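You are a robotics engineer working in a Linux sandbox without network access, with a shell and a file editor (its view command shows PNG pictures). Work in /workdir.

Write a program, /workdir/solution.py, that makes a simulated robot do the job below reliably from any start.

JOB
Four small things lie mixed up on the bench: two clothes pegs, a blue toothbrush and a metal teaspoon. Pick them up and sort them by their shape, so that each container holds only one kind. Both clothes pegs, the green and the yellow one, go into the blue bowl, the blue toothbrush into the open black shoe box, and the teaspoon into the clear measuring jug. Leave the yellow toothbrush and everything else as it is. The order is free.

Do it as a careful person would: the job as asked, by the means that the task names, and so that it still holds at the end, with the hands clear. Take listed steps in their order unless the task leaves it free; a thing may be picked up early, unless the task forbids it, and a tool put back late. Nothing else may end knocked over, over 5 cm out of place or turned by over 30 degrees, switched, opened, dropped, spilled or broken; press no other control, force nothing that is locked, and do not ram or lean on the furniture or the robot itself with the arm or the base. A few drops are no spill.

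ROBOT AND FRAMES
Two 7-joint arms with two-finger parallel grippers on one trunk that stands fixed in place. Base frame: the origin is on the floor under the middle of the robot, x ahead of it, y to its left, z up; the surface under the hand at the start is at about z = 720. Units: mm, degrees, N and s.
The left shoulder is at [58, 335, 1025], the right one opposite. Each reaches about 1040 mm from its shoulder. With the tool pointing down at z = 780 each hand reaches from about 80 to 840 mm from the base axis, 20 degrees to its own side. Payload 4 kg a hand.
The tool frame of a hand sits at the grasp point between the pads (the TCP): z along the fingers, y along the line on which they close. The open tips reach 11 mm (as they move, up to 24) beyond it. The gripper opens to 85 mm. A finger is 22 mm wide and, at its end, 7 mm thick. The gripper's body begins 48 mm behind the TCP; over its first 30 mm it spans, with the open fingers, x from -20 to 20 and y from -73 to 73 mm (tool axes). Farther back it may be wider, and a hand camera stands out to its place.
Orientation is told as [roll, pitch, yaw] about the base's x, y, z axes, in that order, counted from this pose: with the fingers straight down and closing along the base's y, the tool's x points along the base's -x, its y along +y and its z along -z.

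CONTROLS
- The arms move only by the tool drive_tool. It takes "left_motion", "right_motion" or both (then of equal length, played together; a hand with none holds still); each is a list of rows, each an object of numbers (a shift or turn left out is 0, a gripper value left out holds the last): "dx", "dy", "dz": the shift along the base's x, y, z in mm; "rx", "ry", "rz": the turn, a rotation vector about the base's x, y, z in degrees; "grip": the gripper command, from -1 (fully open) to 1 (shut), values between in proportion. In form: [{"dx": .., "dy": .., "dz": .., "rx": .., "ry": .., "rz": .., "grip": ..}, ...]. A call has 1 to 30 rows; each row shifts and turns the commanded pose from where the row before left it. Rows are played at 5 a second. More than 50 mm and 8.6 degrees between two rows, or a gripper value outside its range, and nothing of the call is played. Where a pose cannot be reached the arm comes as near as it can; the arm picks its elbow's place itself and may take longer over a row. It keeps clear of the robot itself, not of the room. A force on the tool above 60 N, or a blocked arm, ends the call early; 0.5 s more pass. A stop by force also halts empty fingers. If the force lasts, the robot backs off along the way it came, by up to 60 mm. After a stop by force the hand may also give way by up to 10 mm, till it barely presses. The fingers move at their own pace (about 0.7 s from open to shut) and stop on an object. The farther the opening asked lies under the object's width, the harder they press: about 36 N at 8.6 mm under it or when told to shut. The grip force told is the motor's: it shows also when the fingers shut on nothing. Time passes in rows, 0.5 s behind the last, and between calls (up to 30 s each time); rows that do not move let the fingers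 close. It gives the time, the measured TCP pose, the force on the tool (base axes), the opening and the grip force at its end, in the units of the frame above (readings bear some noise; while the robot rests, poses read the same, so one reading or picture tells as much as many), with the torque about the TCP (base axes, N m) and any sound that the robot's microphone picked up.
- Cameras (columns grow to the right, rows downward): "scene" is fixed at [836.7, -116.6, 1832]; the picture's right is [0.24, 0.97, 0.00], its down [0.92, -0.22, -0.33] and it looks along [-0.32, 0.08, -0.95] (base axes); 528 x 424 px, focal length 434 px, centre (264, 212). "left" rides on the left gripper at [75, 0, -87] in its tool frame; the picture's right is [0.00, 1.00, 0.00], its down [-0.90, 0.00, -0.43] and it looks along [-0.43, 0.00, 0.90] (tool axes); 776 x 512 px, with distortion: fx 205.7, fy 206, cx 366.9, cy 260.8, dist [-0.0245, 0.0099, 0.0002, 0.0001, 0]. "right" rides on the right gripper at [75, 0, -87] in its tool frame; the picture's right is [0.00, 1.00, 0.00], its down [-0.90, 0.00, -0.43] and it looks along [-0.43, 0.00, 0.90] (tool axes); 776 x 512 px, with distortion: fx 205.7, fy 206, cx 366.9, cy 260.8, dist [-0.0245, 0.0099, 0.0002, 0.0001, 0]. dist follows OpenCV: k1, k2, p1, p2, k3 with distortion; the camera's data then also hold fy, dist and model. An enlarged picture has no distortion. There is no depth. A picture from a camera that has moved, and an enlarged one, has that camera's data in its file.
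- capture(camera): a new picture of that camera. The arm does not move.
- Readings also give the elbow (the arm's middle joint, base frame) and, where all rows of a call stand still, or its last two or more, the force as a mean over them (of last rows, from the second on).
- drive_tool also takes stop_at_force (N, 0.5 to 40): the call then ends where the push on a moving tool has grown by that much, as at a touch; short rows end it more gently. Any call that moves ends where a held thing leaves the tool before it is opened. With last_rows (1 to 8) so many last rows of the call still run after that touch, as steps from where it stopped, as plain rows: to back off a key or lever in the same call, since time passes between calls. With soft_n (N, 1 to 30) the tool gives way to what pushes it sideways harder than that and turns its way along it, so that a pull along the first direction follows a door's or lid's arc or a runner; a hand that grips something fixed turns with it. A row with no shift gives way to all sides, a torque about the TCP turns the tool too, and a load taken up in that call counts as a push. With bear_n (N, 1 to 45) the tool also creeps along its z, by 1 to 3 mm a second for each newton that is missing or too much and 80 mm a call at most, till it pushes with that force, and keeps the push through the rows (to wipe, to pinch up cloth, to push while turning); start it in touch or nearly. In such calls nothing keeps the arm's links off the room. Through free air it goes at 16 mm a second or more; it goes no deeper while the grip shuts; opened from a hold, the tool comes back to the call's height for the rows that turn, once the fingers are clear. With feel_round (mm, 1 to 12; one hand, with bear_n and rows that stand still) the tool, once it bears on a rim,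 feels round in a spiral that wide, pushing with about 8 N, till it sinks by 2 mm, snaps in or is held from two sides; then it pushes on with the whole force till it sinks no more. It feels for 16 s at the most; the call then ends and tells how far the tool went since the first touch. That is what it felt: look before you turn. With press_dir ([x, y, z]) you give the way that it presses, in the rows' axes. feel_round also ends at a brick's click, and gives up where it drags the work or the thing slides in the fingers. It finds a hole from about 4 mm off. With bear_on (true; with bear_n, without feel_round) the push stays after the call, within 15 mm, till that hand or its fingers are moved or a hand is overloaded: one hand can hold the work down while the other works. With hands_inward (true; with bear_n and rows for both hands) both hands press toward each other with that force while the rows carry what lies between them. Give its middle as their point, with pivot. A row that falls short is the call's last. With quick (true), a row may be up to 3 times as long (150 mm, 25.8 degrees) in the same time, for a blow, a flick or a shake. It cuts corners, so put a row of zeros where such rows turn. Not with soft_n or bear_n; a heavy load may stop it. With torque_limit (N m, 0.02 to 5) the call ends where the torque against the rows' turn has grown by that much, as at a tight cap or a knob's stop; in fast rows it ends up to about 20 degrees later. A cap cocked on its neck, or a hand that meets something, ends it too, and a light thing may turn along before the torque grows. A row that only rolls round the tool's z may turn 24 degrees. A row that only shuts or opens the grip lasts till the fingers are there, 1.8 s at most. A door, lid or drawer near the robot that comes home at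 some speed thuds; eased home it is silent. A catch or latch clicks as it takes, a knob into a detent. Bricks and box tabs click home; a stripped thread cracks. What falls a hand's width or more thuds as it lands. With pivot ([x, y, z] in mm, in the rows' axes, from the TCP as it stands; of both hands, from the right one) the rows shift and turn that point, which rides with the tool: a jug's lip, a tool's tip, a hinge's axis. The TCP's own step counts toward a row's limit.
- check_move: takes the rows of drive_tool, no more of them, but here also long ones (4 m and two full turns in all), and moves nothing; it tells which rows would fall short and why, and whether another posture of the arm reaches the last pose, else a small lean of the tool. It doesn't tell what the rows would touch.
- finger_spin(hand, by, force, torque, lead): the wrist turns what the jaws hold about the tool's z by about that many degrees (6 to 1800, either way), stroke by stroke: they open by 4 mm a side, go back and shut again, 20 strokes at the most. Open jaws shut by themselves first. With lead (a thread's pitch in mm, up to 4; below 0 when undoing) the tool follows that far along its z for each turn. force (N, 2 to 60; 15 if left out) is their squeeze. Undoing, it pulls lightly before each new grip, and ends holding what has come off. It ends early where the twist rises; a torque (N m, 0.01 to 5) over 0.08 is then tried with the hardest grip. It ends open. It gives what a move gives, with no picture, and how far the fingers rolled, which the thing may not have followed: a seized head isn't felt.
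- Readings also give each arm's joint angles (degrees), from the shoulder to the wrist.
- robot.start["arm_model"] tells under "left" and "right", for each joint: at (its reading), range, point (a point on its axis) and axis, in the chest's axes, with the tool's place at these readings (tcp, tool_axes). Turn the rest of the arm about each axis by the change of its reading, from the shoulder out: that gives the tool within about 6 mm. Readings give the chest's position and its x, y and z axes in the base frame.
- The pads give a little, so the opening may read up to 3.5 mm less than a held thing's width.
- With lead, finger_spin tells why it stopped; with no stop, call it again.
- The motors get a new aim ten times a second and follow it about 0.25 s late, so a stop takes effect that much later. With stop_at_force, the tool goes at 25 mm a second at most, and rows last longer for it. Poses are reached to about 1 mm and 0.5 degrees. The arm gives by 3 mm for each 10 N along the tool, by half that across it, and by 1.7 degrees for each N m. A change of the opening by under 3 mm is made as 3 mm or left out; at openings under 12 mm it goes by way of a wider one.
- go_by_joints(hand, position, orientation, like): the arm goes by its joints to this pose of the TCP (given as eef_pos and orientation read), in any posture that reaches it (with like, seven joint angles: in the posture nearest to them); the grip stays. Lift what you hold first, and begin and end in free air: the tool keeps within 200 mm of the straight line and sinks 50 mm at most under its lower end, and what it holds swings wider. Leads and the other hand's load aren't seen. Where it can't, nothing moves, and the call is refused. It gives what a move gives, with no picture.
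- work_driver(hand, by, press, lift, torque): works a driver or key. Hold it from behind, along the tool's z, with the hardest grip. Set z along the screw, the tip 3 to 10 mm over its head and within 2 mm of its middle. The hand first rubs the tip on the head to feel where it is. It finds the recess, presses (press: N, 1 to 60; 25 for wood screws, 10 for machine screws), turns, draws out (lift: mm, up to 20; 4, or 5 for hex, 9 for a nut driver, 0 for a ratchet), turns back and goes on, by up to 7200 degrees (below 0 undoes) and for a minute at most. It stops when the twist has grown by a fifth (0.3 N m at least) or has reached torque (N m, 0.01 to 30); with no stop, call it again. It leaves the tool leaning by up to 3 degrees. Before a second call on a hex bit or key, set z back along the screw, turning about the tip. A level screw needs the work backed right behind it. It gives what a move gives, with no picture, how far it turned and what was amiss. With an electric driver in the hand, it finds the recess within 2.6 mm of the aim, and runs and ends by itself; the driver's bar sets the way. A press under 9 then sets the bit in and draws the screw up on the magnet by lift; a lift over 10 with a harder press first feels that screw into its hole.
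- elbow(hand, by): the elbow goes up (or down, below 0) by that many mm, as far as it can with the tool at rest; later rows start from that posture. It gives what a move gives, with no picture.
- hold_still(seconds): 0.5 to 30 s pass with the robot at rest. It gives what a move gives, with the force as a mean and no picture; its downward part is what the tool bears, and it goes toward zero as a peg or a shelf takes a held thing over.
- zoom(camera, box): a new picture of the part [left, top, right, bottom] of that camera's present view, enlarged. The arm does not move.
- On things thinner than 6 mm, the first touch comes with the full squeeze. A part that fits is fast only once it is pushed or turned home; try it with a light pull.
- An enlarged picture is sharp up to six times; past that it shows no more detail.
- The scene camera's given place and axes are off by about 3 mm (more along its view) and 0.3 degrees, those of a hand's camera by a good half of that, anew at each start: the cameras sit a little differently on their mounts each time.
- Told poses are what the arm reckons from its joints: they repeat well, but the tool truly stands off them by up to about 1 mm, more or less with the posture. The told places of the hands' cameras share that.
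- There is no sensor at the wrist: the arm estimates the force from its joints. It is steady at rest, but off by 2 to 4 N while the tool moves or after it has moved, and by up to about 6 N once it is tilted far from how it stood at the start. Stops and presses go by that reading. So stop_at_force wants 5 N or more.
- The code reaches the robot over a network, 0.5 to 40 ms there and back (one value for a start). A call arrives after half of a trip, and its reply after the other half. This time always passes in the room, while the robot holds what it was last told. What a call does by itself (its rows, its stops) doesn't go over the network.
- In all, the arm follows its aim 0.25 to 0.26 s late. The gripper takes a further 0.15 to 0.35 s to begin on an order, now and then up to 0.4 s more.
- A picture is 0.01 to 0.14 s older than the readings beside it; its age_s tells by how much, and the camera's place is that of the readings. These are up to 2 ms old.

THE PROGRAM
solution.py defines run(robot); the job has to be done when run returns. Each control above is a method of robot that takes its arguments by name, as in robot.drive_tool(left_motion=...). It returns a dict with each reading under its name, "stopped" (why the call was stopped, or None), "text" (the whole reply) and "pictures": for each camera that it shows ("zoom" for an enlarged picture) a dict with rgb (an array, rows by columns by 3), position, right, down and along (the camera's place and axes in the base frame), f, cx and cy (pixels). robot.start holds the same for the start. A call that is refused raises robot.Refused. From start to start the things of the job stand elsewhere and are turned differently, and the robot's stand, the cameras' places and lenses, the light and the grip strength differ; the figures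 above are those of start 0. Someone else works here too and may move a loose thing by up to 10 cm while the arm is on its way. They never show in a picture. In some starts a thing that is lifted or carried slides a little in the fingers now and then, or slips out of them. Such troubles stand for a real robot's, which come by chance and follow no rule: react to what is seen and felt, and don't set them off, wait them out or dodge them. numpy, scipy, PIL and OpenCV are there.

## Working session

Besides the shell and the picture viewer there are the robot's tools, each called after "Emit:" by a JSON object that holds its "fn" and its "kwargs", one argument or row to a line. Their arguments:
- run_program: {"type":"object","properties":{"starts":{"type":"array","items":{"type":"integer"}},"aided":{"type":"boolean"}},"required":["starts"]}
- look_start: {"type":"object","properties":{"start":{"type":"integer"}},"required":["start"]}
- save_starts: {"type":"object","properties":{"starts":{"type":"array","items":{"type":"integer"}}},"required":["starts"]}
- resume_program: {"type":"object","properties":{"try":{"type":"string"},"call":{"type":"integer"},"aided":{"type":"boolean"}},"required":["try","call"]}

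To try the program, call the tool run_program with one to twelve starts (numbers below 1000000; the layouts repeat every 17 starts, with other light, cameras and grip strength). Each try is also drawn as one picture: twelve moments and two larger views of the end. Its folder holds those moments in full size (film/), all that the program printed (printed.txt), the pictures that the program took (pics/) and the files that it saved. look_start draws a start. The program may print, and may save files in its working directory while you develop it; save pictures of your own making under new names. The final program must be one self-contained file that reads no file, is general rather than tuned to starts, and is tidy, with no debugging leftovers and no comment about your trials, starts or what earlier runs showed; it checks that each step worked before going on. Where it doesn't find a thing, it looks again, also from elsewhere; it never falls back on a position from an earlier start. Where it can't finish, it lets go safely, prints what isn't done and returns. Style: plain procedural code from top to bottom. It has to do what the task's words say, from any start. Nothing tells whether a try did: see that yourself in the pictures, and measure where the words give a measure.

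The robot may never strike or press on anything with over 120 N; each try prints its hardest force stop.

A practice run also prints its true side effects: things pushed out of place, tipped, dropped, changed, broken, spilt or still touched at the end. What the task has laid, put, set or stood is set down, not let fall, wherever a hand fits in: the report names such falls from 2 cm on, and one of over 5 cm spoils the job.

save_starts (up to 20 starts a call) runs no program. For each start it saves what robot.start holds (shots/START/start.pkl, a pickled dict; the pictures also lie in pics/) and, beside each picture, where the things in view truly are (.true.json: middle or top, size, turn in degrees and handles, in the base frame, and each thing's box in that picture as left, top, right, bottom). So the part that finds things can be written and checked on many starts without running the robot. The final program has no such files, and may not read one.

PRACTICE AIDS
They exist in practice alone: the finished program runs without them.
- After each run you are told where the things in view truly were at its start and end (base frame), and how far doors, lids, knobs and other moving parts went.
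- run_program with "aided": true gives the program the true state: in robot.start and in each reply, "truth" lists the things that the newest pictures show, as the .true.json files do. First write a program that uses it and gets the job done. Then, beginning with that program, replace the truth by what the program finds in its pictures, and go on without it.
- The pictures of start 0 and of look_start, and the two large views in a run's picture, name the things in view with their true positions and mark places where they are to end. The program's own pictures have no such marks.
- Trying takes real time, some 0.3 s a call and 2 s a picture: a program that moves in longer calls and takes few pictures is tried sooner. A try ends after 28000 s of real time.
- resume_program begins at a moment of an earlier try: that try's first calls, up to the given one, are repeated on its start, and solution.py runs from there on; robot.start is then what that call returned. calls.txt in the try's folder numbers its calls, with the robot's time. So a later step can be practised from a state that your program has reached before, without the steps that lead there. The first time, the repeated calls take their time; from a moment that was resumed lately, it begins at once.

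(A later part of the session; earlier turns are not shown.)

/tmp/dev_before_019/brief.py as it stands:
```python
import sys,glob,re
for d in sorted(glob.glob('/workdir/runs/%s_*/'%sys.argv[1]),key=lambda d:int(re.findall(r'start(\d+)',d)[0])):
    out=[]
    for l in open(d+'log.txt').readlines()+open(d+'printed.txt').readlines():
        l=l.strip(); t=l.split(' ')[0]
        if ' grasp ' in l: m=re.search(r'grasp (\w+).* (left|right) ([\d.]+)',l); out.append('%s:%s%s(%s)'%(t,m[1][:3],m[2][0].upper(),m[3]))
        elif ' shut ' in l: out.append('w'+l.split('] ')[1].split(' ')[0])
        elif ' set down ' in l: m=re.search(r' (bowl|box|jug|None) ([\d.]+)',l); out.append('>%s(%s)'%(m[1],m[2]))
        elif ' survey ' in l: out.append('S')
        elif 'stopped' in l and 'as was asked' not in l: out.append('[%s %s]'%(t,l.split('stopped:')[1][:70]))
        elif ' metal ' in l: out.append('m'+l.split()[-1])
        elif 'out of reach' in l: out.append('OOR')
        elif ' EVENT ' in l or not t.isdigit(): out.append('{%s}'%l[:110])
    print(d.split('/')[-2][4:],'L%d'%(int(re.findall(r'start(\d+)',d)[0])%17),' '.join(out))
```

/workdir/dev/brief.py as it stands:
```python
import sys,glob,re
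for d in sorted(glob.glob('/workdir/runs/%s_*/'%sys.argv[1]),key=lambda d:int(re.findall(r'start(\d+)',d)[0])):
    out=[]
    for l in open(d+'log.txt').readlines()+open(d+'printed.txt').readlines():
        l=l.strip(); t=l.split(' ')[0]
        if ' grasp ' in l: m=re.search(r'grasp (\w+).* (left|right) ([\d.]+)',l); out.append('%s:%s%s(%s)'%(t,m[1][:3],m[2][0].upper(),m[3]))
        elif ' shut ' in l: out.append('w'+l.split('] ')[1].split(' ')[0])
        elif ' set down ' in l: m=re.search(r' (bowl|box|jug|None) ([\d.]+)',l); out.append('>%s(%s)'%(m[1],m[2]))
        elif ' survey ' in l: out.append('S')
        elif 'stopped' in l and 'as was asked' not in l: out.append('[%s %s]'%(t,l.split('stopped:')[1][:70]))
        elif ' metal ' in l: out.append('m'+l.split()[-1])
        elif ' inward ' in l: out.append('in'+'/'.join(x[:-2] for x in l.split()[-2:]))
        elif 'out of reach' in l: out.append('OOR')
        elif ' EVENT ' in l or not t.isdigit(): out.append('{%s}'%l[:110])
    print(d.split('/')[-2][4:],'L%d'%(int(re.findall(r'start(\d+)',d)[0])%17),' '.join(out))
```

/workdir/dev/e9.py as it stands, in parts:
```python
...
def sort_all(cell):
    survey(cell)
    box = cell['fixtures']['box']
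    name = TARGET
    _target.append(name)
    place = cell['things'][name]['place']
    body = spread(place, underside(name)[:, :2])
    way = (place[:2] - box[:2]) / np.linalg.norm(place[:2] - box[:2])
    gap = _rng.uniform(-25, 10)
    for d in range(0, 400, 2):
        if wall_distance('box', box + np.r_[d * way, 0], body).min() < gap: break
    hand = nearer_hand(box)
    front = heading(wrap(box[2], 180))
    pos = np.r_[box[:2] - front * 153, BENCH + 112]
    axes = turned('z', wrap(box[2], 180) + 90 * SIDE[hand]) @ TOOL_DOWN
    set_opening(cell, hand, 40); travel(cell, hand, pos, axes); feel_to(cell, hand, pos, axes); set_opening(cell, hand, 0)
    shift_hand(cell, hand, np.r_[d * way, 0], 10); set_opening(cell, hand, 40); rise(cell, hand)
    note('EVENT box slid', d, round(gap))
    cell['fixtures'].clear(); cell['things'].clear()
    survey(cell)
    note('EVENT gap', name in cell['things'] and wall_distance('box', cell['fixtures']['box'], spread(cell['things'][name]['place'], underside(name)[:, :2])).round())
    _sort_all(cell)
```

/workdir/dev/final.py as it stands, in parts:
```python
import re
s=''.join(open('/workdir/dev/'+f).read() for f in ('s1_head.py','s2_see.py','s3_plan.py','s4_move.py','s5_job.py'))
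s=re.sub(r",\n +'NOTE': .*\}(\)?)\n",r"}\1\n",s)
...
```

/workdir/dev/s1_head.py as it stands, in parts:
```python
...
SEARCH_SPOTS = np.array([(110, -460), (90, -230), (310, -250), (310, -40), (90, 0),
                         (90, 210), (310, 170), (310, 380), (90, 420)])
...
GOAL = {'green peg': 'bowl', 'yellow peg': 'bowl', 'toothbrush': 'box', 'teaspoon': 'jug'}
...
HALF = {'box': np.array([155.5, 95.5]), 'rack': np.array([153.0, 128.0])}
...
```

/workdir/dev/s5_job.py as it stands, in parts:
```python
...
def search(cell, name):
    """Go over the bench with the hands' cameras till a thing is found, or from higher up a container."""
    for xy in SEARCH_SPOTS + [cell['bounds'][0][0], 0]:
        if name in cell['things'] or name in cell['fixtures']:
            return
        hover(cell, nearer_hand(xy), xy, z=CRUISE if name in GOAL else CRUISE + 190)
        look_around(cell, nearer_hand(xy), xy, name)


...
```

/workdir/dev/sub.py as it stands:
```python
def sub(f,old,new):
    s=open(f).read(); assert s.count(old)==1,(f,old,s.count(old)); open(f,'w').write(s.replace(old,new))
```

Emit:
{"fn": "run_program", "kwargs": {
  "starts": [2032,2012,2018,2021,2022,2030],
  "aided": true
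}}

```text
start 2032: the program ran to its end; ended at 200 s after 89 calls; force stops 0; side effects: shoe box was pushed out of place; picture: runs/037_start2032/film.png
truly, at the start (base frame, mm): clothes peg middle [458.0, 209.0, 725.0], turned 22.0 degrees; rinsing bowl middle [678.0, 370.0, 762.0], turned -178.0 degrees; clothes peg middle [396.0, 162.0, 725.0], turned -105.0 degrees; spare toothbrush middle [432.0, -103.0, 728.0], turned -87.0 degrees; shoe box middle [720.0, -40.0, 778.0], turned 0.0 degrees; teaspoon middle [464.0, 41.0, 727.0], turned -166.0 degrees; measuring jug middle [464.0, -486.0, 792.0], turned 117.0 degrees; peg arm middle [388.0, 157.0, 725.0], turned to -0.0 degrees (shut 0.0, open 13.0); peg arm middle [467.0, 205.0, 725.0], turned to -0.0 degrees (shut 0.0, open 13.0)
truly, at the end (base frame, mm): clothes peg middle [458.0, 209.0, 725.0], turned 22.0 degrees; rinsing bowl middle [678.0, 370.0, 762.0], turned -178.0 degrees; clothes peg middle [396.0, 162.0, 725.0], turned -105.0 degrees; spare toothbrush middle [432.0, -103.0, 728.0], turned -87.0 degrees; shoe box middle [643.0, -13.0, 778.0], turned 0.0 degrees; teaspoon middle [470.0, -519.0, 786.0], turned 91.0 degrees; measuring jug middle [464.0, -486.0, 792.0], turned 117.0 degrees
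truly, parts that move: peg arm turns from 0 (shut) to 13 (open) degrees: -0 at the start, -0 to -0 on the way, -0 at the end; peg arm turns from 0 (shut) to 13 (open) degrees: -0 at the start, -0 to -0 on the way, -0 at the end; peg arm turns from 0 (shut) to 13 (open) degrees: -0 at the start, -0 to -0 on the way, -0 at the end; desk fan vanes turns from 0 (shut) to 180 (open) degrees: 0 at the start, 0 to 0 on the way, 0 at the end; desk fan speed dial turns from 0 (shut) to 120 (open) degrees: 0 at the start, 0 to 0 on the way, 0 at the end
Not done: the green peg is not in the bowl.
Not done: the yellow peg is not in the bowl.
Not done: the toothbrush is not in the box.

start 2012: the program ran to its end; ended at 203 s after 110 calls; force stops 0; side effects: shoe box was pushed out of place; picture: runs/037_start2012/film.png
truly, at the start (base frame, mm): clothes peg middle [430.0, 225.0, 725.0], turned 2.0 degrees; rinsing bowl middle [545.0, 470.0, 762.0], turned 178.0 degrees; clothes peg middle [655.0, 168.0, 725.0], turned -20.0 degrees; spare toothbrush middle [360.0, 19.0, 728.0], turned 78.0 degrees; shoe box middle [670.0, 10.0, 778.0], turned 0.0 degrees; teaspoon middle [422.0, -5.0, 727.0], turned -85.0 degrees; measuring jug middle [397.0, -186.0, 792.0], turned -4.0 degrees; peg arm middle [437.0, 219.0, 725.0], turned to -0.0 degrees (shut 0.0, open 13.0)
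truly, at the end (base frame, mm): clothes peg middle [430.0, 225.0, 725.0], turned 2.0 degrees; rinsing bowl middle [545.0, 470.0, 762.0], turned 178.0 degrees; clothes peg middle [655.0, 168.0, 725.0], turned -20.0 degrees; spare toothbrush middle [360.0, 19.0, 728.0], turned 78.0 degrees; shoe box middle [570.0, 4.0, 778.0], turned 0.0 degrees; teaspoon middle [405.0, -6.0, 727.0], turned -94.0 degrees; measuring jug middle [397.0, -186.0, 792.0], turned -4.0 degrees
truly, parts that move: peg arm turns from 0 (shut) to 13 (open) degrees: -0 at the start, -0 to -0 on the way, -0 at the end; peg arm turns from 0 (shut) to 13 (open) degrees: -0 at the start, -0 to -0 on the way, -0 at the end; peg arm turns from 0 (shut) to 13 (open) degrees: -0 at the start, -0 to -0 on the way, -0 at the end; desk fan speed dial turns from 0 (shut) to 120 (open) degrees: 0 at the start, 0 to 0 on the way, 0 at the end
Not done: the green peg is not in the bowl.
Not done: the yellow peg is not in the bowl.
Not done: the toothbrush is not in the box.
Not done: the teaspoon is not in the jug.

start 2018: the program ran to its end; ended at 167 s after 106 calls; force stops 0; side effects: shoe box was pushed out of place; picture: runs/037_start2018/film.png
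truly, at the start (base frame, mm): clothes peg middle [591.0, 204.0, 725.0], turned -162.0 degrees; rinsing bowl middle [412.0, 371.0, 762.0], turned -85.0 degrees; clothes peg middle [589.0, 128.0, 725.0], turned 144.0 degrees; spare toothbrush middle [362.0, -32.0, 728.0], turned 71.0 degrees; shoe box middle [670.0, -40.0, 778.0], turned 0.0 degrees; teaspoon middle [453.0, -106.0, 727.0], turned 82.0 degrees; measuring jug middle [389.0, -509.0, 792.0], turned -122.0 degrees; wire drying stand middle [688.0, -385.0, 784.0], turned -90.0 degrees
truly, at the end (base frame, mm): clothes peg middle [591.0, 204.0, 725.0], turned -162.0 degrees; rinsing bowl middle [412.0, 371.0, 762.0], turned -85.0 degrees; clothes peg middle [589.0, 128.0, 725.0], turned 144.0 degrees; spare toothbrush middle [362.0, -32.0, 728.0], turned 71.0 degrees; shoe box middle [608.0, -57.0, 778.0], turned 0.0 degrees; teaspoon middle [440.0, -107.0, 727.0], turned 92.0 degrees; measuring jug middle [389.0, -509.0, 792.0], turned -122.0 degrees
truly, parts that move: peg arm turns from 0 (shut) to 13 (open) degrees: -0 at the start, -0 to -0 on the way, -0 at the end; peg arm turns from 0 (shut) to 13 (open) degrees: -0 at the start, -0 to -0 on the way, -0 at the end; desk fan vanes turns from 0 (shut) to 180 (open) degrees: 0 at the start, 0 to 0 on the way, 0 at the end; desk fan speed dial turns from 0 (shut) to 120 (open) degrees: 0 at the start, 0 to 0 on the way, 0 at the end; peg arm turns from 0 (shut) to 13 (open) degrees: -0 at the start, -0 to -0 on the way, -0 at the end
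Not done: the green peg is not in the bowl.
Not done: the yellow peg is not in the bowl.
Not done: the toothbrush is not in the box.
Not done: the teaspoon is not in the jug.

start 2021: the program ran to its end; ended at 137 s after 64 calls; force stops 0; side effects: shoe box was pushed out of place; picture: runs/037_start2021/film.png
truly, at the start (base frame, mm): clothes peg middle [547.0, 58.0, 725.0], turned 142.0 degrees; rinsing bowl middle [408.0, 328.0, 762.0], turned -32.0 degrees; clothes peg middle [380.0, 115.0, 725.0], turned -115.0 degrees; spare toothbrush middle [320.0, 27.0, 728.0], turned 88.0 degrees; shoe box middle [670.0, -90.0, 778.0], turned 0.0 degrees; teaspoon middle [402.0, -139.0, 727.0], turned -14.0 degrees; measuring jug middle [438.0, -515.0, 792.0], turned -109.0 degrees; peg arm middle [371.0, 111.0, 725.0], turned to -0.0 degrees (shut 0.0, open 13.0); peg arm middle [545.0, 68.0, 725.0], turned to -0.0 degrees (shut 0.0, open 13.0)
truly, at the end (base frame, mm): clothes peg middle [547.0, 58.0, 725.0], turned 142.0 degrees; rinsing bowl middle [408.0, 328.0, 762.0], turned -32.0 degrees; clothes peg middle [380.0, 115.0, 725.0], turned -115.0 degrees; spare toothbrush middle [320.0, 27.0, 728.0], turned 88.0 degrees; shoe box middle [613.0, -100.0, 778.0], turned 0.0 degrees; teaspoon middle [443.0, -518.0, 784.0], turned 94.0 degrees; measuring jug middle [438.0, -515.0, 792.0], turned -109.0 degrees
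truly, parts that move: peg arm turns from 0 (shut) to 13 (open) degrees: -0 at the start, -0 to -0 on the way, -0 at the end; peg arm turns from 0 (shut) to 13 (open) degrees: -0 at the start, -0 to -0 on the way, -0 at the end; desk fan vanes turns from 0 (shut) to 180 (open) degrees: 0 at the start, 0 to 0 on the way, 0 at the end; desk fan speed dial turns from 0 (shut) to 120 (open) degrees: 0 at the start, 0 to 0 on the way, 0 at the end
Not done: the green peg is not in the bowl.
Not done: the yellow peg is not in the bowl.
Not done: the toothbrush is not in the box.

start 2022: the program ran to its end; ended at 136 s after 78 calls; force stops 0; side effects: shoe box was pushed out of place; picture: runs/037_start2022/film.png
truly, at the start (base frame, mm): clothes peg middle [431.0, 334.0, 725.0], turned 178.0 degrees; rinsing bowl middle [579.0, 186.0, 762.0], turned -99.0 degrees; clothes peg middle [323.0, 106.0, 725.0], turned 116.0 degrees; spare toothbrush middle [340.0, -85.0, 728.0], turned -89.0 degrees; shoe box middle [670.0, -40.0, 778.0], turned 0.0 degrees; teaspoon middle [407.0, -17.0, 727.0], turned 61.0 degrees; measuring jug middle [440.0, -374.0, 792.0], turned -13.0 degrees; peg arm middle [424.0, 341.0, 725.0], turned to -0.0 degrees (shut 0.0, open 13.0); peg arm middle [326.0, 115.0, 725.0], turned to -0.0 degrees (shut 0.0, open 13.0)
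truly, at the end (base frame, mm): clothes peg middle [431.0, 334.0, 725.0], turned 178.0 degrees; rinsing bowl middle [579.0, 186.0, 762.0], turned -99.0 degrees; clothes peg middle [323.0, 106.0, 725.0], turned 116.0 degrees; spare toothbrush middle [340.0, -85.0, 728.0], turned -89.0 degrees; shoe box middle [597.0, -34.0, 778.0], turned 0.0 degrees; teaspoon middle [411.0, -381.0, 785.0], turned 39.0 degrees; measuring jug middle [440.0, -374.0, 792.0], turned -13.0 degrees; peg arm middle [424.0, 341.0, 725.0], turned to -0.0 degrees (shut 0.0, open 13.0)
truly, parts that move: peg arm turns from 0 (shut) to 13 (open) degrees: -0 at the start, -0 to -0 on the way, -0 at the end; peg arm turns from 0 (shut) to 13 (open) degrees: -0 at the start, -0 to -0 on the way, -0 at the end; peg arm turns from 0 (shut) to 13 (open) degrees: -0 at the start, -0 to -0 on the way, -0 at the end; desk fan vanes turns from 0 (shut) to 180 (open) degrees: 0 at the start, 0 to 0 on the way, 0 at the end; desk fan speed dial turns from 0 (shut) to 120 (open) degrees: 0 at the start, 0 to 0 on the way, 0 at the end
Not done: the green peg is not in the bowl.
Not done: the yellow peg is not in the bowl.
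Not done: the toothbrush is not in the box.

start 2030: the program ran to its end; ended at 109 s after 57 calls; force stops 0; side effects: shoe box was pushed out of place; picture: runs/037_start2030/film.png
truly, at the start (base frame, mm): clothes peg middle [426.0, 235.0, 725.0], turned -119.0 degrees; rinsing bowl middle [562.0, 402.0, 762.0], turned -33.0 degrees; clothes peg middle [501.0, 157.0, 725.0], turned -73.0 degrees; spare toothbrush middle [407.0, -137.0, 728.0], turned 57.0 degrees; shoe box middle [720.0, -40.0, 778.0], turned 0.0 degrees; teaspoon middle [447.0, 81.0, 727.0], turned 8.0 degrees; measuring jug middle [464.0, -394.0, 792.0], turned 127.0 degrees
truly, at the end (base frame, mm): clothes peg middle [426.0, 235.0, 725.0], turned -119.0 degrees; rinsing bowl middle [562.0, 402.0, 762.0], turned -33.0 degrees; clothes peg middle [501.0, 157.0, 725.0], turned -73.0 degrees; spare toothbrush middle [407.0, -137.0, 728.0], turned 57.0 degrees; shoe box middle [622.0, -73.0, 778.0], turned 2.0 degrees; teaspoon middle [474.0, -431.0, 788.0], turned 91.0 degrees; measuring jug middle [464.0, -394.0, 792.0], turned 127.0 degrees
truly, parts that move: peg arm turns from 0 (shut) to 13 (open) degrees: -0 at the start, -0 to -0 on the way, -0 at the end; peg arm turns from 0 (shut) to 13 (open) degrees: -0 at the start, -0 to -0 on the way, -0 at the end; desk fan vanes turns from 0 (shut) to 180 (open) degrees: 0 at the start, 0 to 0 on the way, 0 at the end; desk fan speed dial turns from 0 (shut) to 120 (open) degrees: 0 at the start, 0 to 0 on the way, 0 at the end
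Not done: the green peg is not in the bowl.
Not done: the yellow peg is not in the bowl.
Not done: the toothbrush is not in the box.
```

```bash
cd /workdir/dev; python3 brief.py 037; grep -v travel ../runs/037_start2018/log.txt | cut -c1-260 | head -50
```

```text
start2012 L6 S {38 EVENT box slid 100 -25} S {42 EVENT gap False} S S m0.0 {79 EVENT swing right 990 [52.7, -19.4, 52.3]} S m0.0 S {Not done: the green peg is not in the bowl.} {Not done: the yellow peg is not in the bowl.} {Not done: the toothbrush is not in the box.} {Not done: the teaspoon is not in the jug.}
start2018 L12 S {29 EVENT box slid 62 -16} S {33 EVENT gap False} S S m0.0 S m0.0 S {Not done: the green peg is not in the bowl.} {Not done: the yellow peg is not in the bowl.} {Not done: the toothbrush is not in the box.} {Not done: the teaspoon is not in the jug.}
start2021 L15 {6 EVENT swing right 1130 [-111.2, 23.1, -117.4]} S {32 EVENT box slid 50 -2} S {35 EVENT gap [138. 96. 56. 29. 31. 22. 6.]} S OOR 59:teaR(0.5) w7.9 >jug(10.9) {86 EVENT container moved or thing lost [10. 7. 0.] 7.9} >jug(10.8) {112 EVENT swing right 1130 [-89.7, 39.5, -124.2]} {118 EVENT swing right 990 [-24.3, -7.4, -1.5]} m1304.0 S {Not done: the green peg is not in the bowl.} {Not done: the yellow peg is not in the bowl.} {Not done: the toothbrush is not in the box.}
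start2022 L16 {3 EVENT swing left 1130 [-112.3, 22.4, -117.7]} S {35 EVENT box slid 74 0} S {38 EVENT gap False} S S m0.0 89:teaR(1.9) w8.2 >jug(6.3) m1436.0 S {Not done: the green peg is not in the bowl.} {Not done: the yellow peg is not in the bowl.} {Not done: the toothbrush is not in the box.}
start2030 L7 S {27 EVENT box slid 72 5} S {31 EVENT gap [102. 75. 68. 71. 57. 85. 73.]} S 56:teaR(0.0) w7.9 in60/90 >jug(6.4) m1283.0 S {Not done: the green peg is not in the bowl.} {Not done: the yellow peg is not in the bowl.} {Not done: the toothbrush is not in the box.}
start2032 L9 S {28 EVENT box slid 86 -20} S {31 EVENT gap [ -2. 37. 73. 97. 107. 93. 119.]} S 56:teaR(6.1) w7.4 >None(2.8) 92:teaR(4.8) w7.4 >None(2.5) 131:teaR(0.0) w8.2 >jug(7.4) {182 EVENT swing right 990 [36.1, -13.6, 45.4]} m1204.0 S {Not done: the green peg is not in the bowl.} {Not done: the yellow peg is not in the bowl.} {Not done: the toothbrush is not in the box.}
6 fixture bowl [0.87 0.83 0.32]
6 fixture box [0.87 0.44 0.4 ]
6 fixture jug [0.88 0.71 0.38]
6 fixture rack [0.55 0.48 0.38]
6 survey {bowl: ([411., 368., 0.]), box: ([666., -43., 0.]), jug: ([ 394., -498., 0.]), rack: ([ 683., -367., 90.])} {green peg: (([ 586., 204., -162.]), 1), yellow peg: (([584., 130., -37.]), 1), toothbrush: (([359., -33., 71.]), 1), teaspoon: (([ 449., -108.
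29 EVENT box slid 62 -16
33 fixture bowl [0.87 0.83 0.32]
33 fixture box [0.88 0.43 0.41]
33 fixture jug [0.88 0.71 0.39]
33 fixture rack [0.55 0.47 0.4 ]
33 survey {bowl: ([411., 368., 0.]), box: ([605., -59., 0.]), jug: ([ 394., -498., 0.]), rack: ([ 684., -367., 90.])} {green peg: (([586., 204., 18.]), 1), yellow peg: (([584., 130., -36.]), 1), toothbrush: (([360., -33., 70.]), 1)}
33 EVENT gap False
33 fixture bowl [0.92 0.88 0.34]
33 fixture box [0.93 0.41 0.35]
33 fixture jug [0.93 0.76 0.33]
33 fixture rack [0.57 0.45 0.31]
33 survey {bowl: ([411., 368., 0.]), box: ([605., -59., 0.]), jug: ([ 394., -498., 0.]), rack: ([ 684., -367., 90.])} {green peg: (([586., 204., 18.]), 1), yellow peg: (([583., 131., -37.]), 1), toothbrush: (([359., -33., 71.]), 1)}
33 fixture bowl [0.92 0.88 0.34]
33 fixture box [0.93 0.41 0.35]
33 fixture jug [0.93 0.76 0.33]
33 fixture rack [0.58 0.47 0.32]
33 survey {bowl: ([411., 368., 0.]), box: ([605., -59., 0.]), jug: ([ 394., -498., 0.]), rack: ([ 684., -367., 90.])} {green peg: (([ 586., 204., -162.]), 1), yellow peg: (([584., 130., -37.]), 1), toothbrush: (([360., -33., 70.]), 1)}
56 refit jug [ 394.2 -497.7] [ 398.7 -496.7 0. ] [0.85 0.4 ]
56 metal 0.0
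56 around [ 394. -498.] {}
58 refit jug [ 398.7 -496.7] [ 398.2 -495.7 0. ] [0.88 0.36]
58 around [ 407. -460.] {}
62 refit box [605. -59.3] None [0.47 0.21]
62 around [ 387. -230.] {}
66 refit box [605. -59.3] None [0.53 0.3 ]
66 around [ 607. -250.] {}
69 refit box [605. -59.3] [609.5 -57. -0.3] [0.9 0.48]
69 around [607. -40.] {}
74 refit box [609.5 -57. ] None [0.42 0.24]
74 around [387. 0.] {toothbrush: (([362.8, -30.4, 70.7]), 1)}
83 refit bowl [411.3 367.5] [410.8 368.8 0. ] [0.91 0.76]
83 around [387. 210.] {}
86 around [607. 170.] {green peg: (([589.4, 207.5, 17.7]), 1), yellow peg: (([589.5, 131.5, -35.9]), 1)}
93 around [607. 380.] {green peg: (([ 589.1, 206.2, -161.7]), 1)}
97 refit bowl [410.8 368.8] [411.5 371. 0. ] [0.95 0.25]
97 around [387. 420.] {}
104 fixture bowl [0.91 0.87 0.34]
104 fixture box [0.92 0.44 0.4 ]
104 fixture jug [0.93 0.77 0.34]
104 fixture rack [0.6 0.47 0.3 ]
104 survey {bowl: ([412., 371., 0.]), box: ([610., -57., -0.]), jug: ([ 398., -496., 0.]), rack: ([ 684., -367., 90.])} {green peg: (([586., 204., 18.]), 1), yellow peg: (([584., 130., -38.]), 1), toothbrush: (([360., -33., 70.]), 1)}
116 refit jug [ 398.2 -495.7] [ 398.5 -496.4 0. ] [0.85 0.61]
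116 metal 0.0
116 around [ 398. -496.] {}
119 refit jug [ 398.5 -496.4] [ 398. -495.9 0. ] [0.88 0.7 ]
```

```bash
cd /workdir/runs/037_start2018; cat calls.txt | sed -n 1,60p | tr '\n' ';'; ls pics | grep png | tr '\n' ' '; cat /workdir/dev/mont.py
```

```text
1 2.9 s drive_tool;2 5.8 s drive_tool;3 5.8 s zoom;4 5.8 s zoom;5 5.9 s zoom;6 5.9 s zoom;7 14.0 s drive_tool;8 18.2 s drive_tool;9 23.4 s drive_tool;10 24.7 s drive_tool;11 26.6 s drive_tool;12 27.9 s drive_tool;13 29.4 s drive_tool;14 32.7 s drive_tool;15 32.7 s zoom;16 32.8 s zoom;17 32.8 s zoom;18 32.8 s zoom;19 39.5 s zoom;20 39.5 s zoom;21 39.5 s zoom;22 39.6 s zoom;23 44.4 s zoom;24 44.4 s zoom;25 44.5 s zoom;26 44.5 s zoom;27 56.0 s drive_tool;28 56.0 s capture;29 56.1 s zoom;30 58.1 s drive_tool;31 58.2 s capture;32 58.2 s zoom;33 61.3 s drive_tool;34 62.1 s elbow;35 62.1 s capture;36 62.2 s zoom;37 65.6 s drive_tool;38 65.6 s capture;39 65.7 s zoom;40 69.1 s drive_tool;41 69.2 s capture;42 69.2 s zoom;43 72.8 s drive_tool;44 73.8 s elbow;45 73.9 s capture;46 73.9 s zoom;47 80.8 s drive_tool;48 83.3 s drive_tool;49 83.3 s capture;50 83.4 s zoom;51 86.5 s drive_tool;52 86.5 s capture;53 86.6 s zoom;54 91.7 s drive_tool;55 93.2 s elbow;56 93.3 s capture;57 93.3 s zoom;58 96.5 s drive_tool;59 97.4 s elbow;60 97.4 s capture;000_left.png 000_right.png 000_scene.png 004_zoom.png 005_zoom.png 006_zoom.png 007_zoom.png 019_zoom.png 020_zoom.png 021_zoom.png 022_zoom.png 023_zoom.png 025_zoom.png 026_zoom.png 027_zoom.png 028_zoom.png 029_zoom.png 030_zoom.png 032_zoom.png 035_right.png 036_zoom.png 038_right.png 039_zoom.png 043_right.png 044_zoom.png 046_right.png 047_zoom.png 050_right.png 051_zoom.png 054_right.png 055_zoom.png 059_left.png 060_zoom.png 063_left.png 064_zoom.png 068_left.png 069_zoom.png 073_left.png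 074_zoom.png 077_zoom.png 078_zoom.png 079_zoom.png 080_zoom.png 083_right.png 084_zoom.png 086_right.png 087_zoom.png 090_right.png 091_zoom.png 093_right.png 094_zoom.png 097_right.png 098_zoom.png 100_right.png 101_zoom.png 106_left.png 107_zoom.png 110_left.png 112_zoom.png 115_left.png 116_zoom.png 120_left.png 121_zoom.png 123_zoom.png 124_zoom.png 125_zoom.png 126_zoom.png import sys,cv2,numpy as np
def mont(ims,cols,out,scale=1.0):
    h=max(i.shape[0] for i in ims); w=max(i.shape[1] for i in ims)
    P=[]
    for i in ims:
        if i.ndim==2: i=cv2.cvtColor(i,cv2.COLOR_GRAY2BGR)
        c=np.zeros((h,w,3),np.uint8); c[:i.shape[0],:i.shape[1]]=i; P.append(c)
    while len(P)%cols: P.append(np.zeros((h,w,3),np.uint8))
    m=np.vstack([np.hstack(P[i:i+cols]) for i in range(0,len(P),cols)])
    if scale!=1: m=cv2.resize(m,None,fx=scale,fy=scale,interpolation=cv2.INTER_AREA)
    cv2.imwrite(out,m)
if __name__=='__main__':
    out,cols,scale=sys.argv[1],int(sys.argv[2]),float(sys.argv[3])
    ims=[]
    for f in sys.argv[4:]:
        i=cv2.imread(f); cv2.putText(i,'/'.join(f.split('/')[-3:]).replace('pics/',''),(4,16),0,0.5,(0,255,255),1); ims.append(i)
    mont(ims,cols,out,scale)
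```

```bash
cd /workdir/runs/037_start2018/pics; python3 /workdir/dev/mont.py /workdir/dev/a.png 2 0.9 054_right.png 055_zoom.png 043_right.png 022_zoom.png
```

```text
(no output)
```

View /workdir/dev/a.png

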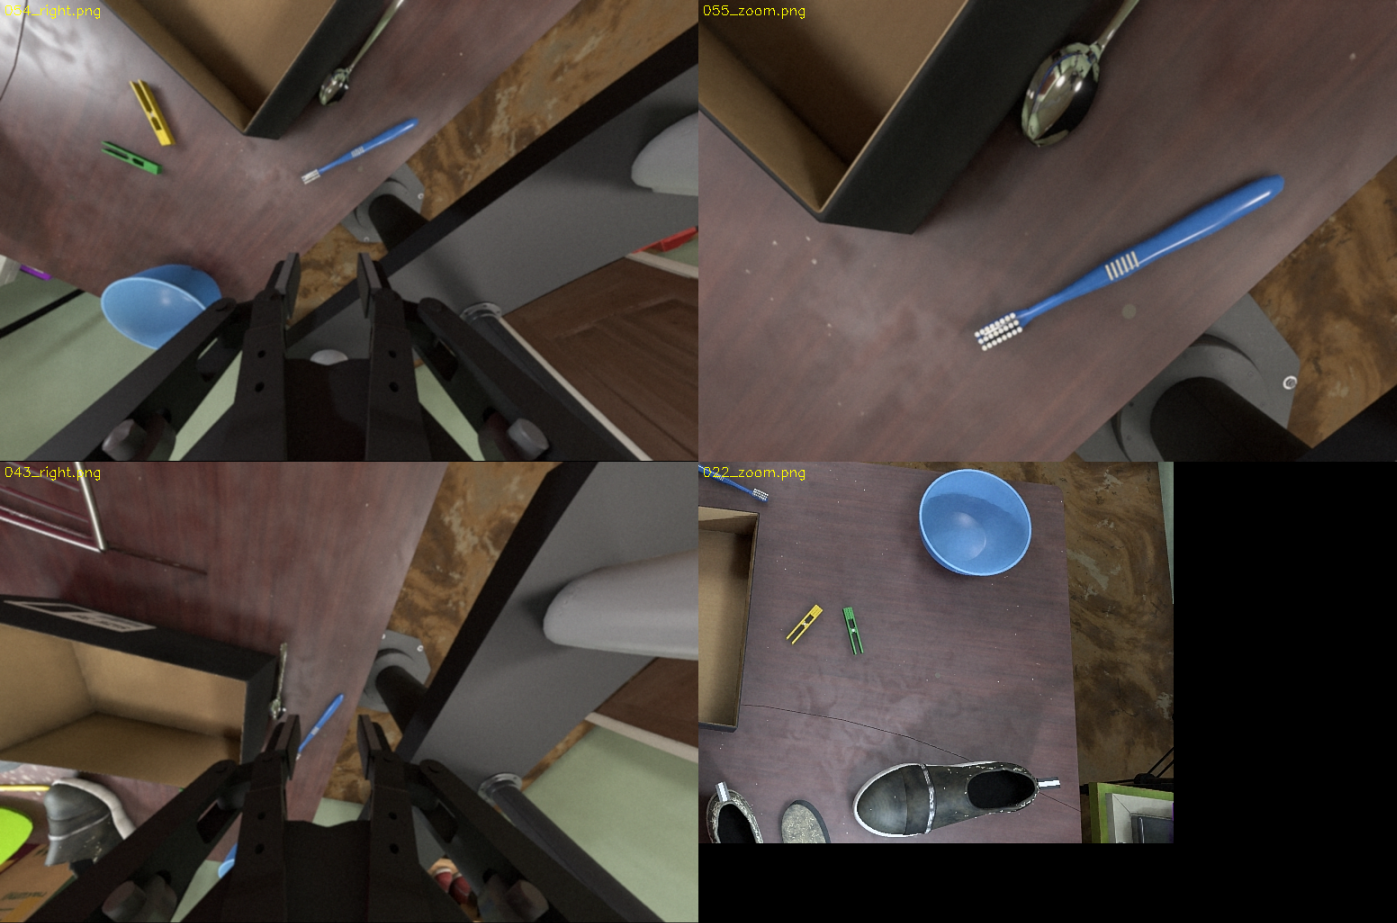

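```bash
cd /workdir/dev; python3 - <<'EOF'
from sub import sub
sub('s5_job.py', """    for xy in SEARCH_SPOTS + [cell['bounds'][0][0], 0]:
""", """    # First come the spots that the containers hide from the scene camera. A second search looks in between.
    hidden = [cell['fixtures'][container][:2] - [HALF.get(container, [80])[0] + 40, 0]
              for container in WALL if container in cell['fixtures'] and name in GOAL]
    spots = SEARCH_SPOTS + [cell['bounds'][0][0], 0]
    for xy in np.array([*hidden, *spots]) - [0, 80 * cell['missed'].count(name)]:
""")
EOF
(cat s1_head.py dbg.py s2_see.py s3_plan.py s4_move.py s5_job.py e9.py; echo "TARGET = 'teaspoon'") | sed 's/uniform(-25, 10)/uniform(-25, -5)/' > ../solution.py; python3 -m py_compile ../solution.py
```

```text
(no output)
```

Emit:
{"fn": "run_program", "kwargs": {
  "starts": [2012,2018,2022,2025],
  "aided": true
}}

```text
start 2012: the program ran to its end; ended at 509 s after 323 calls; force stops 0; side effects: shoe box was pushed out of place; picture: runs/038_start2012/film.png
truly, at the start (base frame, mm): clothes peg middle [430.0, 225.0, 725.0], turned 2.0 degrees; rinsing bowl middle [545.0, 470.0, 762.0], turned 178.0 degrees; clothes peg middle [655.0, 168.0, 725.0], turned -20.0 degrees; spare toothbrush middle [360.0, 19.0, 728.0], turned 78.0 degrees; shoe box middle [670.0, 10.0, 778.0], turned 0.0 degrees; teaspoon middle [422.0, -5.0, 727.0], turned -85.0 degrees; measuring jug middle [397.0, -186.0, 792.0], turned -4.0 degrees; peg arm middle [437.0, 219.0, 725.0], turned to -0.0 degrees (shut 0.0, open 13.0)
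truly, at the end (base frame, mm): clothes peg middle [430.0, 225.0, 725.0], turned 2.0 degrees; rinsing bowl middle [545.0, 470.0, 762.0], turned 178.0 degrees; clothes peg middle [655.0, 168.0, 725.0], turned -20.0 degrees; spare toothbrush middle [360.0, 19.0, 728.0], turned 78.0 degrees; shoe box middle [583.0, 4.0, 778.0], turned 0.0 degrees; teaspoon middle [414.0, -5.0, 727.0], turned -90.0 degrees; measuring jug middle [397.0, -186.0, 792.0], turned -4.0 degrees
truly, parts that move: peg arm turns from 0 (shut) to 13 (open) degrees: -0 at the start, -0 to -0 on the way, -0 at the end; peg arm turns from 0 (shut) to 13 (open) degrees: -0 at the start, -0 to -0 on the way, -0 at the end; peg arm turns from 0 (shut) to 13 (open) degrees: -0 at the start, -0 to -0 on the way, -0 at the end; desk fan speed dial turns from 0 (shut) to 120 (open) degrees: 0 at the start, 0 to 0 on the way, 0 at the end; desk fan vanes turns from 0 (shut) to 180 (open) degrees: 0 at the start, 0 to 0 on the way, 0 at the end
Not done: the green peg is not in the bowl.
Not done: the yellow peg is not in the bowl.
Not done: the toothbrush is not in the box.
Not done: the teaspoon is not in the jug.

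start 2018: the program ran to its end; ended at 209 s after 131 calls; force stops 0; side effects: shoe box was pushed out of place; picture: runs/038_start2018/film.png
truly, at the start (base frame, mm): clothes peg middle [591.0, 204.0, 725.0], turned -162.0 degrees; rinsing bowl middle [412.0, 371.0, 762.0], turned -85.0 degrees; clothes peg middle [589.0, 128.0, 725.0], turned 144.0 degrees; spare toothbrush middle [362.0, -32.0, 728.0], turned 71.0 degrees; shoe box middle [670.0, -40.0, 778.0], turned 0.0 degrees; teaspoon middle [453.0, -106.0, 727.0], turned 82.0 degrees; measuring jug middle [389.0, -509.0, 792.0], turned -122.0 degrees; wire drying stand middle [688.0, -385.0, 784.0], turned -90.0 degrees
truly, at the end (base frame, mm): clothes peg middle [591.0, 204.0, 725.0], turned -162.0 degrees; rinsing bowl middle [412.0, 371.0, 762.0], turned -85.0 degrees; clothes peg middle [589.0, 128.0, 725.0], turned 144.0 degrees; spare toothbrush middle [362.0, -32.0, 728.0], turned 71.0 degrees; shoe box middle [614.0, -56.0, 778.0], turned 0.0 degrees; teaspoon middle [444.0, -106.0, 727.0], turned 89.0 degrees; measuring jug middle [389.0, -509.0, 792.0], turned -122.0 degrees
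truly, parts that move: peg arm turns from 0 (shut) to 13 (open) degrees: -0 at the start, -0 to -0 on the way, -0 at the end; peg arm turns from 0 (shut) to 13 (open) degrees: -0 at the start, -0 to -0 on the way, -0 at the end; desk fan vanes turns from 0 (shut) to 180 (open) degrees: 0 at the start, 0 to 0 on the way, 0 at the end; desk fan speed dial turns from 0 (shut) to 120 (open) degrees: 0 at the start, 0 to 0 on the way, 0 at the end; peg arm turns from 0 (shut) to 13 (open) degrees: -0 at the start, -0 to -0 on the way, -0 at the end
Not done: the green peg is not in the bowl.
Not done: the yellow peg is not in the bowl.
Not done: the toothbrush is not in the box.
Not done: the teaspoon is not in the jug.

start 2022: the program ran to its end; ended at 224 s after 117 calls; force stops 0; side effects: shoe box was pushed out of place; picture: runs/038_start2022/film.png
truly, at the start (base frame, mm): clothes peg middle [431.0, 334.0, 725.0], turned 178.0 degrees; rinsing bowl middle [579.0, 186.0, 762.0], turned -99.0 degrees; clothes peg middle [323.0, 106.0, 725.0], turned 116.0 degrees; spare toothbrush middle [340.0, -85.0, 728.0], turned -89.0 degrees; shoe box middle [670.0, -40.0, 778.0], turned 0.0 degrees; teaspoon middle [407.0, -17.0, 727.0], turned 61.0 degrees; measuring jug middle [440.0, -374.0, 792.0], turned -13.0 degrees; peg arm middle [424.0, 341.0, 725.0], turned to -0.0 degrees (shut 0.0, open 13.0); peg arm middle [326.0, 115.0, 725.0], turned to -0.0 degrees (shut 0.0, open 13.0)
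truly, at the end (base frame, mm): clothes peg middle [431.0, 334.0, 725.0], turned 178.0 degrees; rinsing bowl middle [579.0, 186.0, 762.0], turned -99.0 degrees; clothes peg middle [323.0, 106.0, 725.0], turned 116.0 degrees; spare toothbrush middle [340.0, -85.0, 728.0], turned -89.0 degrees; shoe box middle [593.0, -35.0, 778.0], turned -2.0 degrees; teaspoon middle [426.0, -380.0, 776.0], turned 20.0 degrees; measuring jug middle [440.0, -374.0, 792.0], turned -13.0 degrees; peg arm middle [424.0, 341.0, 725.0], turned to -0.0 degrees (shut 0.0, open 13.0)
truly, parts that move: peg arm turns from 0 (shut) to 13 (open) degrees: -0 at the start, -0 to -0 on the way, -0 at the end; peg arm turns from 0 (shut) to 13 (open) degrees: -0 at the start, -0 to -0 on the way, -0 at the end; peg arm turns from 0 (shut) to 13 (open) degrees: -0 at the start, -0 to -0 on the way, -0 at the end; desk fan vanes turns from 0 (shut) to 180 (open) degrees: 0 at the start, 0 to 0 on the way, 0 at the end; desk fan speed dial turns from 0 (shut) to 120 (open) degrees: 0 at the start, 0 to 0 on the way, 0 at the end
Not done: the green peg is not in the bowl.
Not done: the yellow peg is not in the bowl.
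Not done: the toothbrush is not in the box.

start 2025: the program ran to its end; ended at 207 s after 125 calls; force stops 0; side effects: shoe box was pushed out of place; picture: runs/038_start2025/film.png
truly, at the start (base frame, mm): clothes peg middle [474.0, 67.0, 725.0], turned -176.0 degrees; rinsing bowl middle [510.0, 292.0, 762.0], turned 54.0 degrees; clothes peg middle [333.0, 92.0, 725.0], turned -116.0 degrees; spare toothbrush middle [306.0, -123.0, 728.0], turned -118.0 degrees; shoe box middle [620.0, -90.0, 778.0], turned 0.0 degrees; teaspoon middle [391.0, -160.0, 727.0], turned -85.0 degrees; measuring jug middle [335.0, -487.0, 792.0], turned -158.0 degrees; peg arm middle [467.0, 73.0, 725.0], turned to -0.0 degrees (shut 0.0, open 13.0); peg arm middle [324.0, 89.0, 725.0], turned to -0.0 degrees (shut 0.0, open 13.0); wire drying stand middle [638.0, -435.0, 784.0], turned -90.0 degrees
truly, at the end (base frame, mm): clothes peg middle [474.0, 67.0, 725.0], turned -176.0 degrees; rinsing bowl middle [510.0, 292.0, 762.0], turned 54.0 degrees; clothes peg middle [333.0, 92.0, 725.0], turned -116.0 degrees; spare toothbrush middle [306.0, -123.0, 728.0], turned -118.0 degrees; shoe box middle [528.0, -119.0, 778.0], turned 0.0 degrees; teaspoon middle [363.0, -167.0, 727.0], turned -94.0 degrees; measuring jug middle [335.0, -487.0, 792.0], turned -158.0 degrees
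truly, parts that move: peg arm turns from 0 (shut) to 13 (open) degrees: -0 at the start, -0 to -0 on the way, -0 at the end; peg arm turns from 0 (shut) to 13 (open) degrees: -0 at the start, -0 to -0 on the way, -0 at the end; desk fan vanes turns from 0 (shut) to 180 (open) degrees: 0 at the start, 0 to 0 on the way, 0 at the end; desk fan speed dial turns from 0 (shut) to 120 (open) degrees: 0 at the start, 0 to 0 on the way, 0 at the end
Not done: the green peg is not in the bowl.
Not done: the yellow peg is not in the bowl.
Not done: the toothbrush is not in the box.
Not done: the teaspoon is not in the jug.
```

```bash
cd /workdir/dev; python3 brief.py 038
```

```text
start2012 L6 S {39 EVENT box slid 88 -13} S {42 EVENT gap False} S S m0.0 S m0.0 S m0.0 S m0.0 S m0.0 S m0.0 S m0.0 S {Not done: the green peg is not in the bowl.} {Not done: the yellow peg is not in the bowl.} {Not done: the toothbrush is not in the box.} {Not done: the teaspoon is not in the jug.}
start2018 L12 S {28 EVENT box slid 56 -11} S {32 EVENT gap False} S S m0.0 S m0.0 S {Not done: the green peg is not in the bowl.} {Not done: the yellow peg is not in the bowl.} {Not done: the toothbrush is not in the box.} {Not done: the teaspoon is not in the jug.}
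start2022 L16 {3 EVENT swing left 1130 [-111.9, 22.4, -117.4]} S {35 EVENT box slid 92 -19} S {38 EVENT gap False} S S m0.0 90:teaR(9.8) w8.2 >None(1.9) S m0.0 175:teaR(0.0) w8.6 in20/30 >jug(6.3) m1397.0 S {Not done: the green peg is not in the bowl.} {Not done: the yellow peg is not in the bowl.} {Not done: the toothbrush is not in the box.}
start2025 L2 S {29 EVENT box slid 96 -21} S {32 EVENT gap False} S S m0.0 m0.0 S m0.0 S {Not done: the green peg is not in the bowl.} {Not done: the yellow peg is not in the bowl.} {Not done: the toothbrush is not in the box.} {Not done: the teaspoon is not in the jug.}
```

```bash
cd /workdir/runs; for s in 2012 2018 2025; do echo == $s; grep -v "travel\|fixture\|survey" 038_start$s/log.txt | cut -c1-200 | head -14; done; ls 038_start2018/pics | grep png | sed -n 18,30p | tr '\n' ' '; ls 038_start2012/pics | grep png | sed -n 18,30p | tr '\n' ' ';  ls 038_start2025/pics | grep png | sed -n 18,30p | tr '\n' ' '
```

```text
== 2012
39 EVENT box slid 88 -13
42 EVENT gap False
63 refit jug [ 382. -181.8] [ 384.5 -183.5 0. ] [0.82 0.36]
63 metal 0.0
63 around [ 382. -182.] {}
76 refit bowl [544.8 470.3] [543. 469.1 0. ] [0.92 0.24]
76 around [425. 470.] {}
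80 refit box [582.2 5.2] [580.7 3.7 -0.9] [0.64 0.37]
80 around [387. 5.] {toothbrush: (([358.9, 19.7, 77.6]), 1)}
90 refit jug [ 384.5 -183.5] [ 382.7 -183.8 0. ] [0.92 0.39]
90 around [ 264. -184.] {}
99 around [ 412. -460.] {}
103 refit jug [ 382.7 -183.8] [ 381.2 -183.8 0. ] [0.72 0.28]
103 around [ 392. -230.] {}
== 2018
28 EVENT box slid 56 -11
32 EVENT gap False
53 refit jug [ 394.2 -497.7] [ 398.5 -496.7 0. ] [0.86 0.44]
53 metal 0.0
53 around [ 394. -498.] {}
67 refit bowl [411.3 367.5] [411.3 370.8 0. ] [0.95 0.85]
67 around [291. 368.] {}
80 refit box [610.8 -58.2] [612. -57. -0.5] [0.86 0.44]
80 around [415. -58.] {toothbrush: (([359.9, -30.9, 70.5]), 1)}
84 refit jug [ 398.5 -496.7] [ 394.5 -493.5 0. ] [0.89 0.48]
84 around [ 278. -497.] {}
91 refit jug [ 394.5 -493.5] [ 398.5 -495.8 0. ] [0.84 0.33]
91 around [ 407. -460.] {}
94 around [ 387. -230.] {}
== 2025
29 EVENT box slid 96 -21
32 EVENT gap False
56 refit jug [ 352.8 -483.7] [ 349.1 -482.5 0. ] [0.81 0.27]
56 metal 0.0
56 around [ 353. -484.] {}
66 refit bowl [507.2 287.5] [510. 290.8 0. ] [0.93 0.91]
66 around [387. 288.] {}
74 refit box [ 527.8 -122.8] [ 527.3 -122.3 -0.2] [0.88 0.43]
74 around [ 332. -123.] {toothbrush: (([ 304.2, -125.4, -117.9]), 1)}
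79 refit jug [ 349.1 -482.5] [ 348.4 -481.8 0. ] [0.9 0.46]
79 around [ 229. -483.] {}
87 refit jug [ 348.4 -481.8] [ 348.7 -483. 0. ] [0.86 0.28]
87 metal 0.0
87 around [ 358. -460.] {}
030_zoom.png 031_zoom.png 034_right.png 035_zoom.png 040_left.png 041_zoom.png 047_right.png 048_zoom.png 050_right.png 051_zoom.png 054_right.png 055_zoom.png 057_right.png 034_zoom.png 035_zoom.png 038_right.png 039_zoom.png 044_left.png 045_zoom.png 048_left.png 049_zoom.png 053_right.png 054_zoom.png 058_right.png 059_zoom.png 062_right.png 031_zoom.png 032_zoom.png 036_right.png 037_zoom.png 041_left.png 042_zoom.png 047_right.png 048_zoom.png 051_right.png 052_zoom.png 055_right.png 056_zoom.png 059_right.png 
```

```bash
cd /workdir/runs; python3 /workdir/dev/mont.py /workdir/dev/a.png 2 0.8 038_start2018/pics/047_right.png 038_start2018/pics/048_zoom.png 038_start2012/pics/048_left.png 038_start2012/pics/049_zoom.png 038_start2025/pics/047_right.png 038_start2025/pics/048_zoom.png; cat 038_start2018/pics/047_right.json | head -c 600; ls 038_start2018/pics | sed -n 1,8p; cat /workdir/dev/util.py | head -60
```

```text
{"position": [408.9, -50.2, 1017.7], "right": [0.8676, 0.4973, 0.0033], "down": [0.449, -0.7861, 0.4249], "along": [0.2139, -0.3671, -0.9053], "f": 205.7, "cx": 366.9, "cy": 260.8, "fy": 206.0, "dist": [-0.0245, 0.0099, 0.0002, 0.0001, 0], "model": "radial", "age_s": 0.037}000_left.json
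000_left.png
000_right.json
000_right.png
000_scene.json
000_scene.png
004_zoom.json
004_zoom.png
import json,cv2,numpy as np,pickle,glob
from mont import mont
def loadpic(f):
    c=json.load(open(f.replace('.png','.json')))
    c={k:(np.array(v,float) if isinstance(v,list) else v) for k,v in c.items()}
    c['rgb']=cv2.imread(f)[:,:,::-1].copy(); return c
def proj(c,P):
    d=np.asarray(P,float)-c['position']; z=d@c['along']
    x=(d@c['right'])/z; y=(d@c['down'])/z
    if 'dist' in c:
        k1,k2,p1,p2,k3=c['dist']; r=x*x+y*y; k=1+k1*r+k2*r*r+k3*r**3
        x,y=x*k+2*p1*x*y+p2*(r+2*x*x), y*k+p1*(r+2*y*y)+2*p2*x*y
    return np.stack([c['cx']+c['f']*x,c['cy']+c.get('fy',c['f'])*y],-1)
def plane(c,o,a,b,ra,rb,s,grid=10):
    A,B=np.meshgrid(np.arange(ra[0],ra[1],1/s),np.arange(rb[0],rb[1],1/s))
    uv=proj(c,np.array(o)+A[...,None]*np.array(a)+B[...,None]*np.array(b)).astype(np.float32)
    im=cv2.remap(c['rgb'][:,:,::-1],uv[...,0],uv[...,1],cv2.INTER_CUBIC)
    if grid:
        im=(255*(im/255.)**0.6).astype(np.uint8); ov=im.copy()
        for x in range(ra[0],ra[1],grid):
            cv2.line(ov,(int((x-ra[0])*s),0),(int((x-ra[0])*s),5000),(0,255,255) if x%50==0 else (255,255,255),1)
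            if x%(2*grid)==0: cv2.putText(im,str(x),(int((x-ra[0])*s),12),0,0.35,(0,0,255)); cv2.putText(ov,str(x),(int((x-ra[0])*s),12),0,0.35,(0,0,255))
        for y in range(rb[0],rb[1],grid):
            cv2.line(ov,(0,int((y-rb[0])*s)),(5000,int((y-rb[0])*s)),(0,255,255) if y%50==0 else (255,255,255),1)
            if y%(2*grid)==0: cv2.putText(im,str(y),(0,int((y-rb[0])*s)),0,0.35,(0,0,255)); cv2.putText(ov,str(y),(0,int((y-rb[0])*s)),0,0.35,(0,0,255))
        im=cv2.addWeighted(im,0.75,ov,0.25,0)
    return im
def ray(c,u):
    p=np.array([[u]],float)
    K=np.array([[c['f'],0,c['cx']],[0,c.get('fy',c['f']),c['cy']],[0,0,1]])
    x,y=cv2.undistortPoints(p,K,c.get('dist',np.zeros(5)))[0,0]
    d=c['along']+x*c['right']+y*c['down']; return d/np.linalg.norm(d)
def tri(*obs):
    A=np.zeros((3,3)); b=np.zeros(3)
    for c,u in obs:
        d=ray(c,u); M=np.eye(3)-np.outer(d,d); A+=M; b+=M@c['position']
    return np.linalg.solve(A,b).round()
def onplane(c,u,z):
    d=ray(c,u); return (c['position']+d*(z-c['position'][2])/d[2]).round(1)
```

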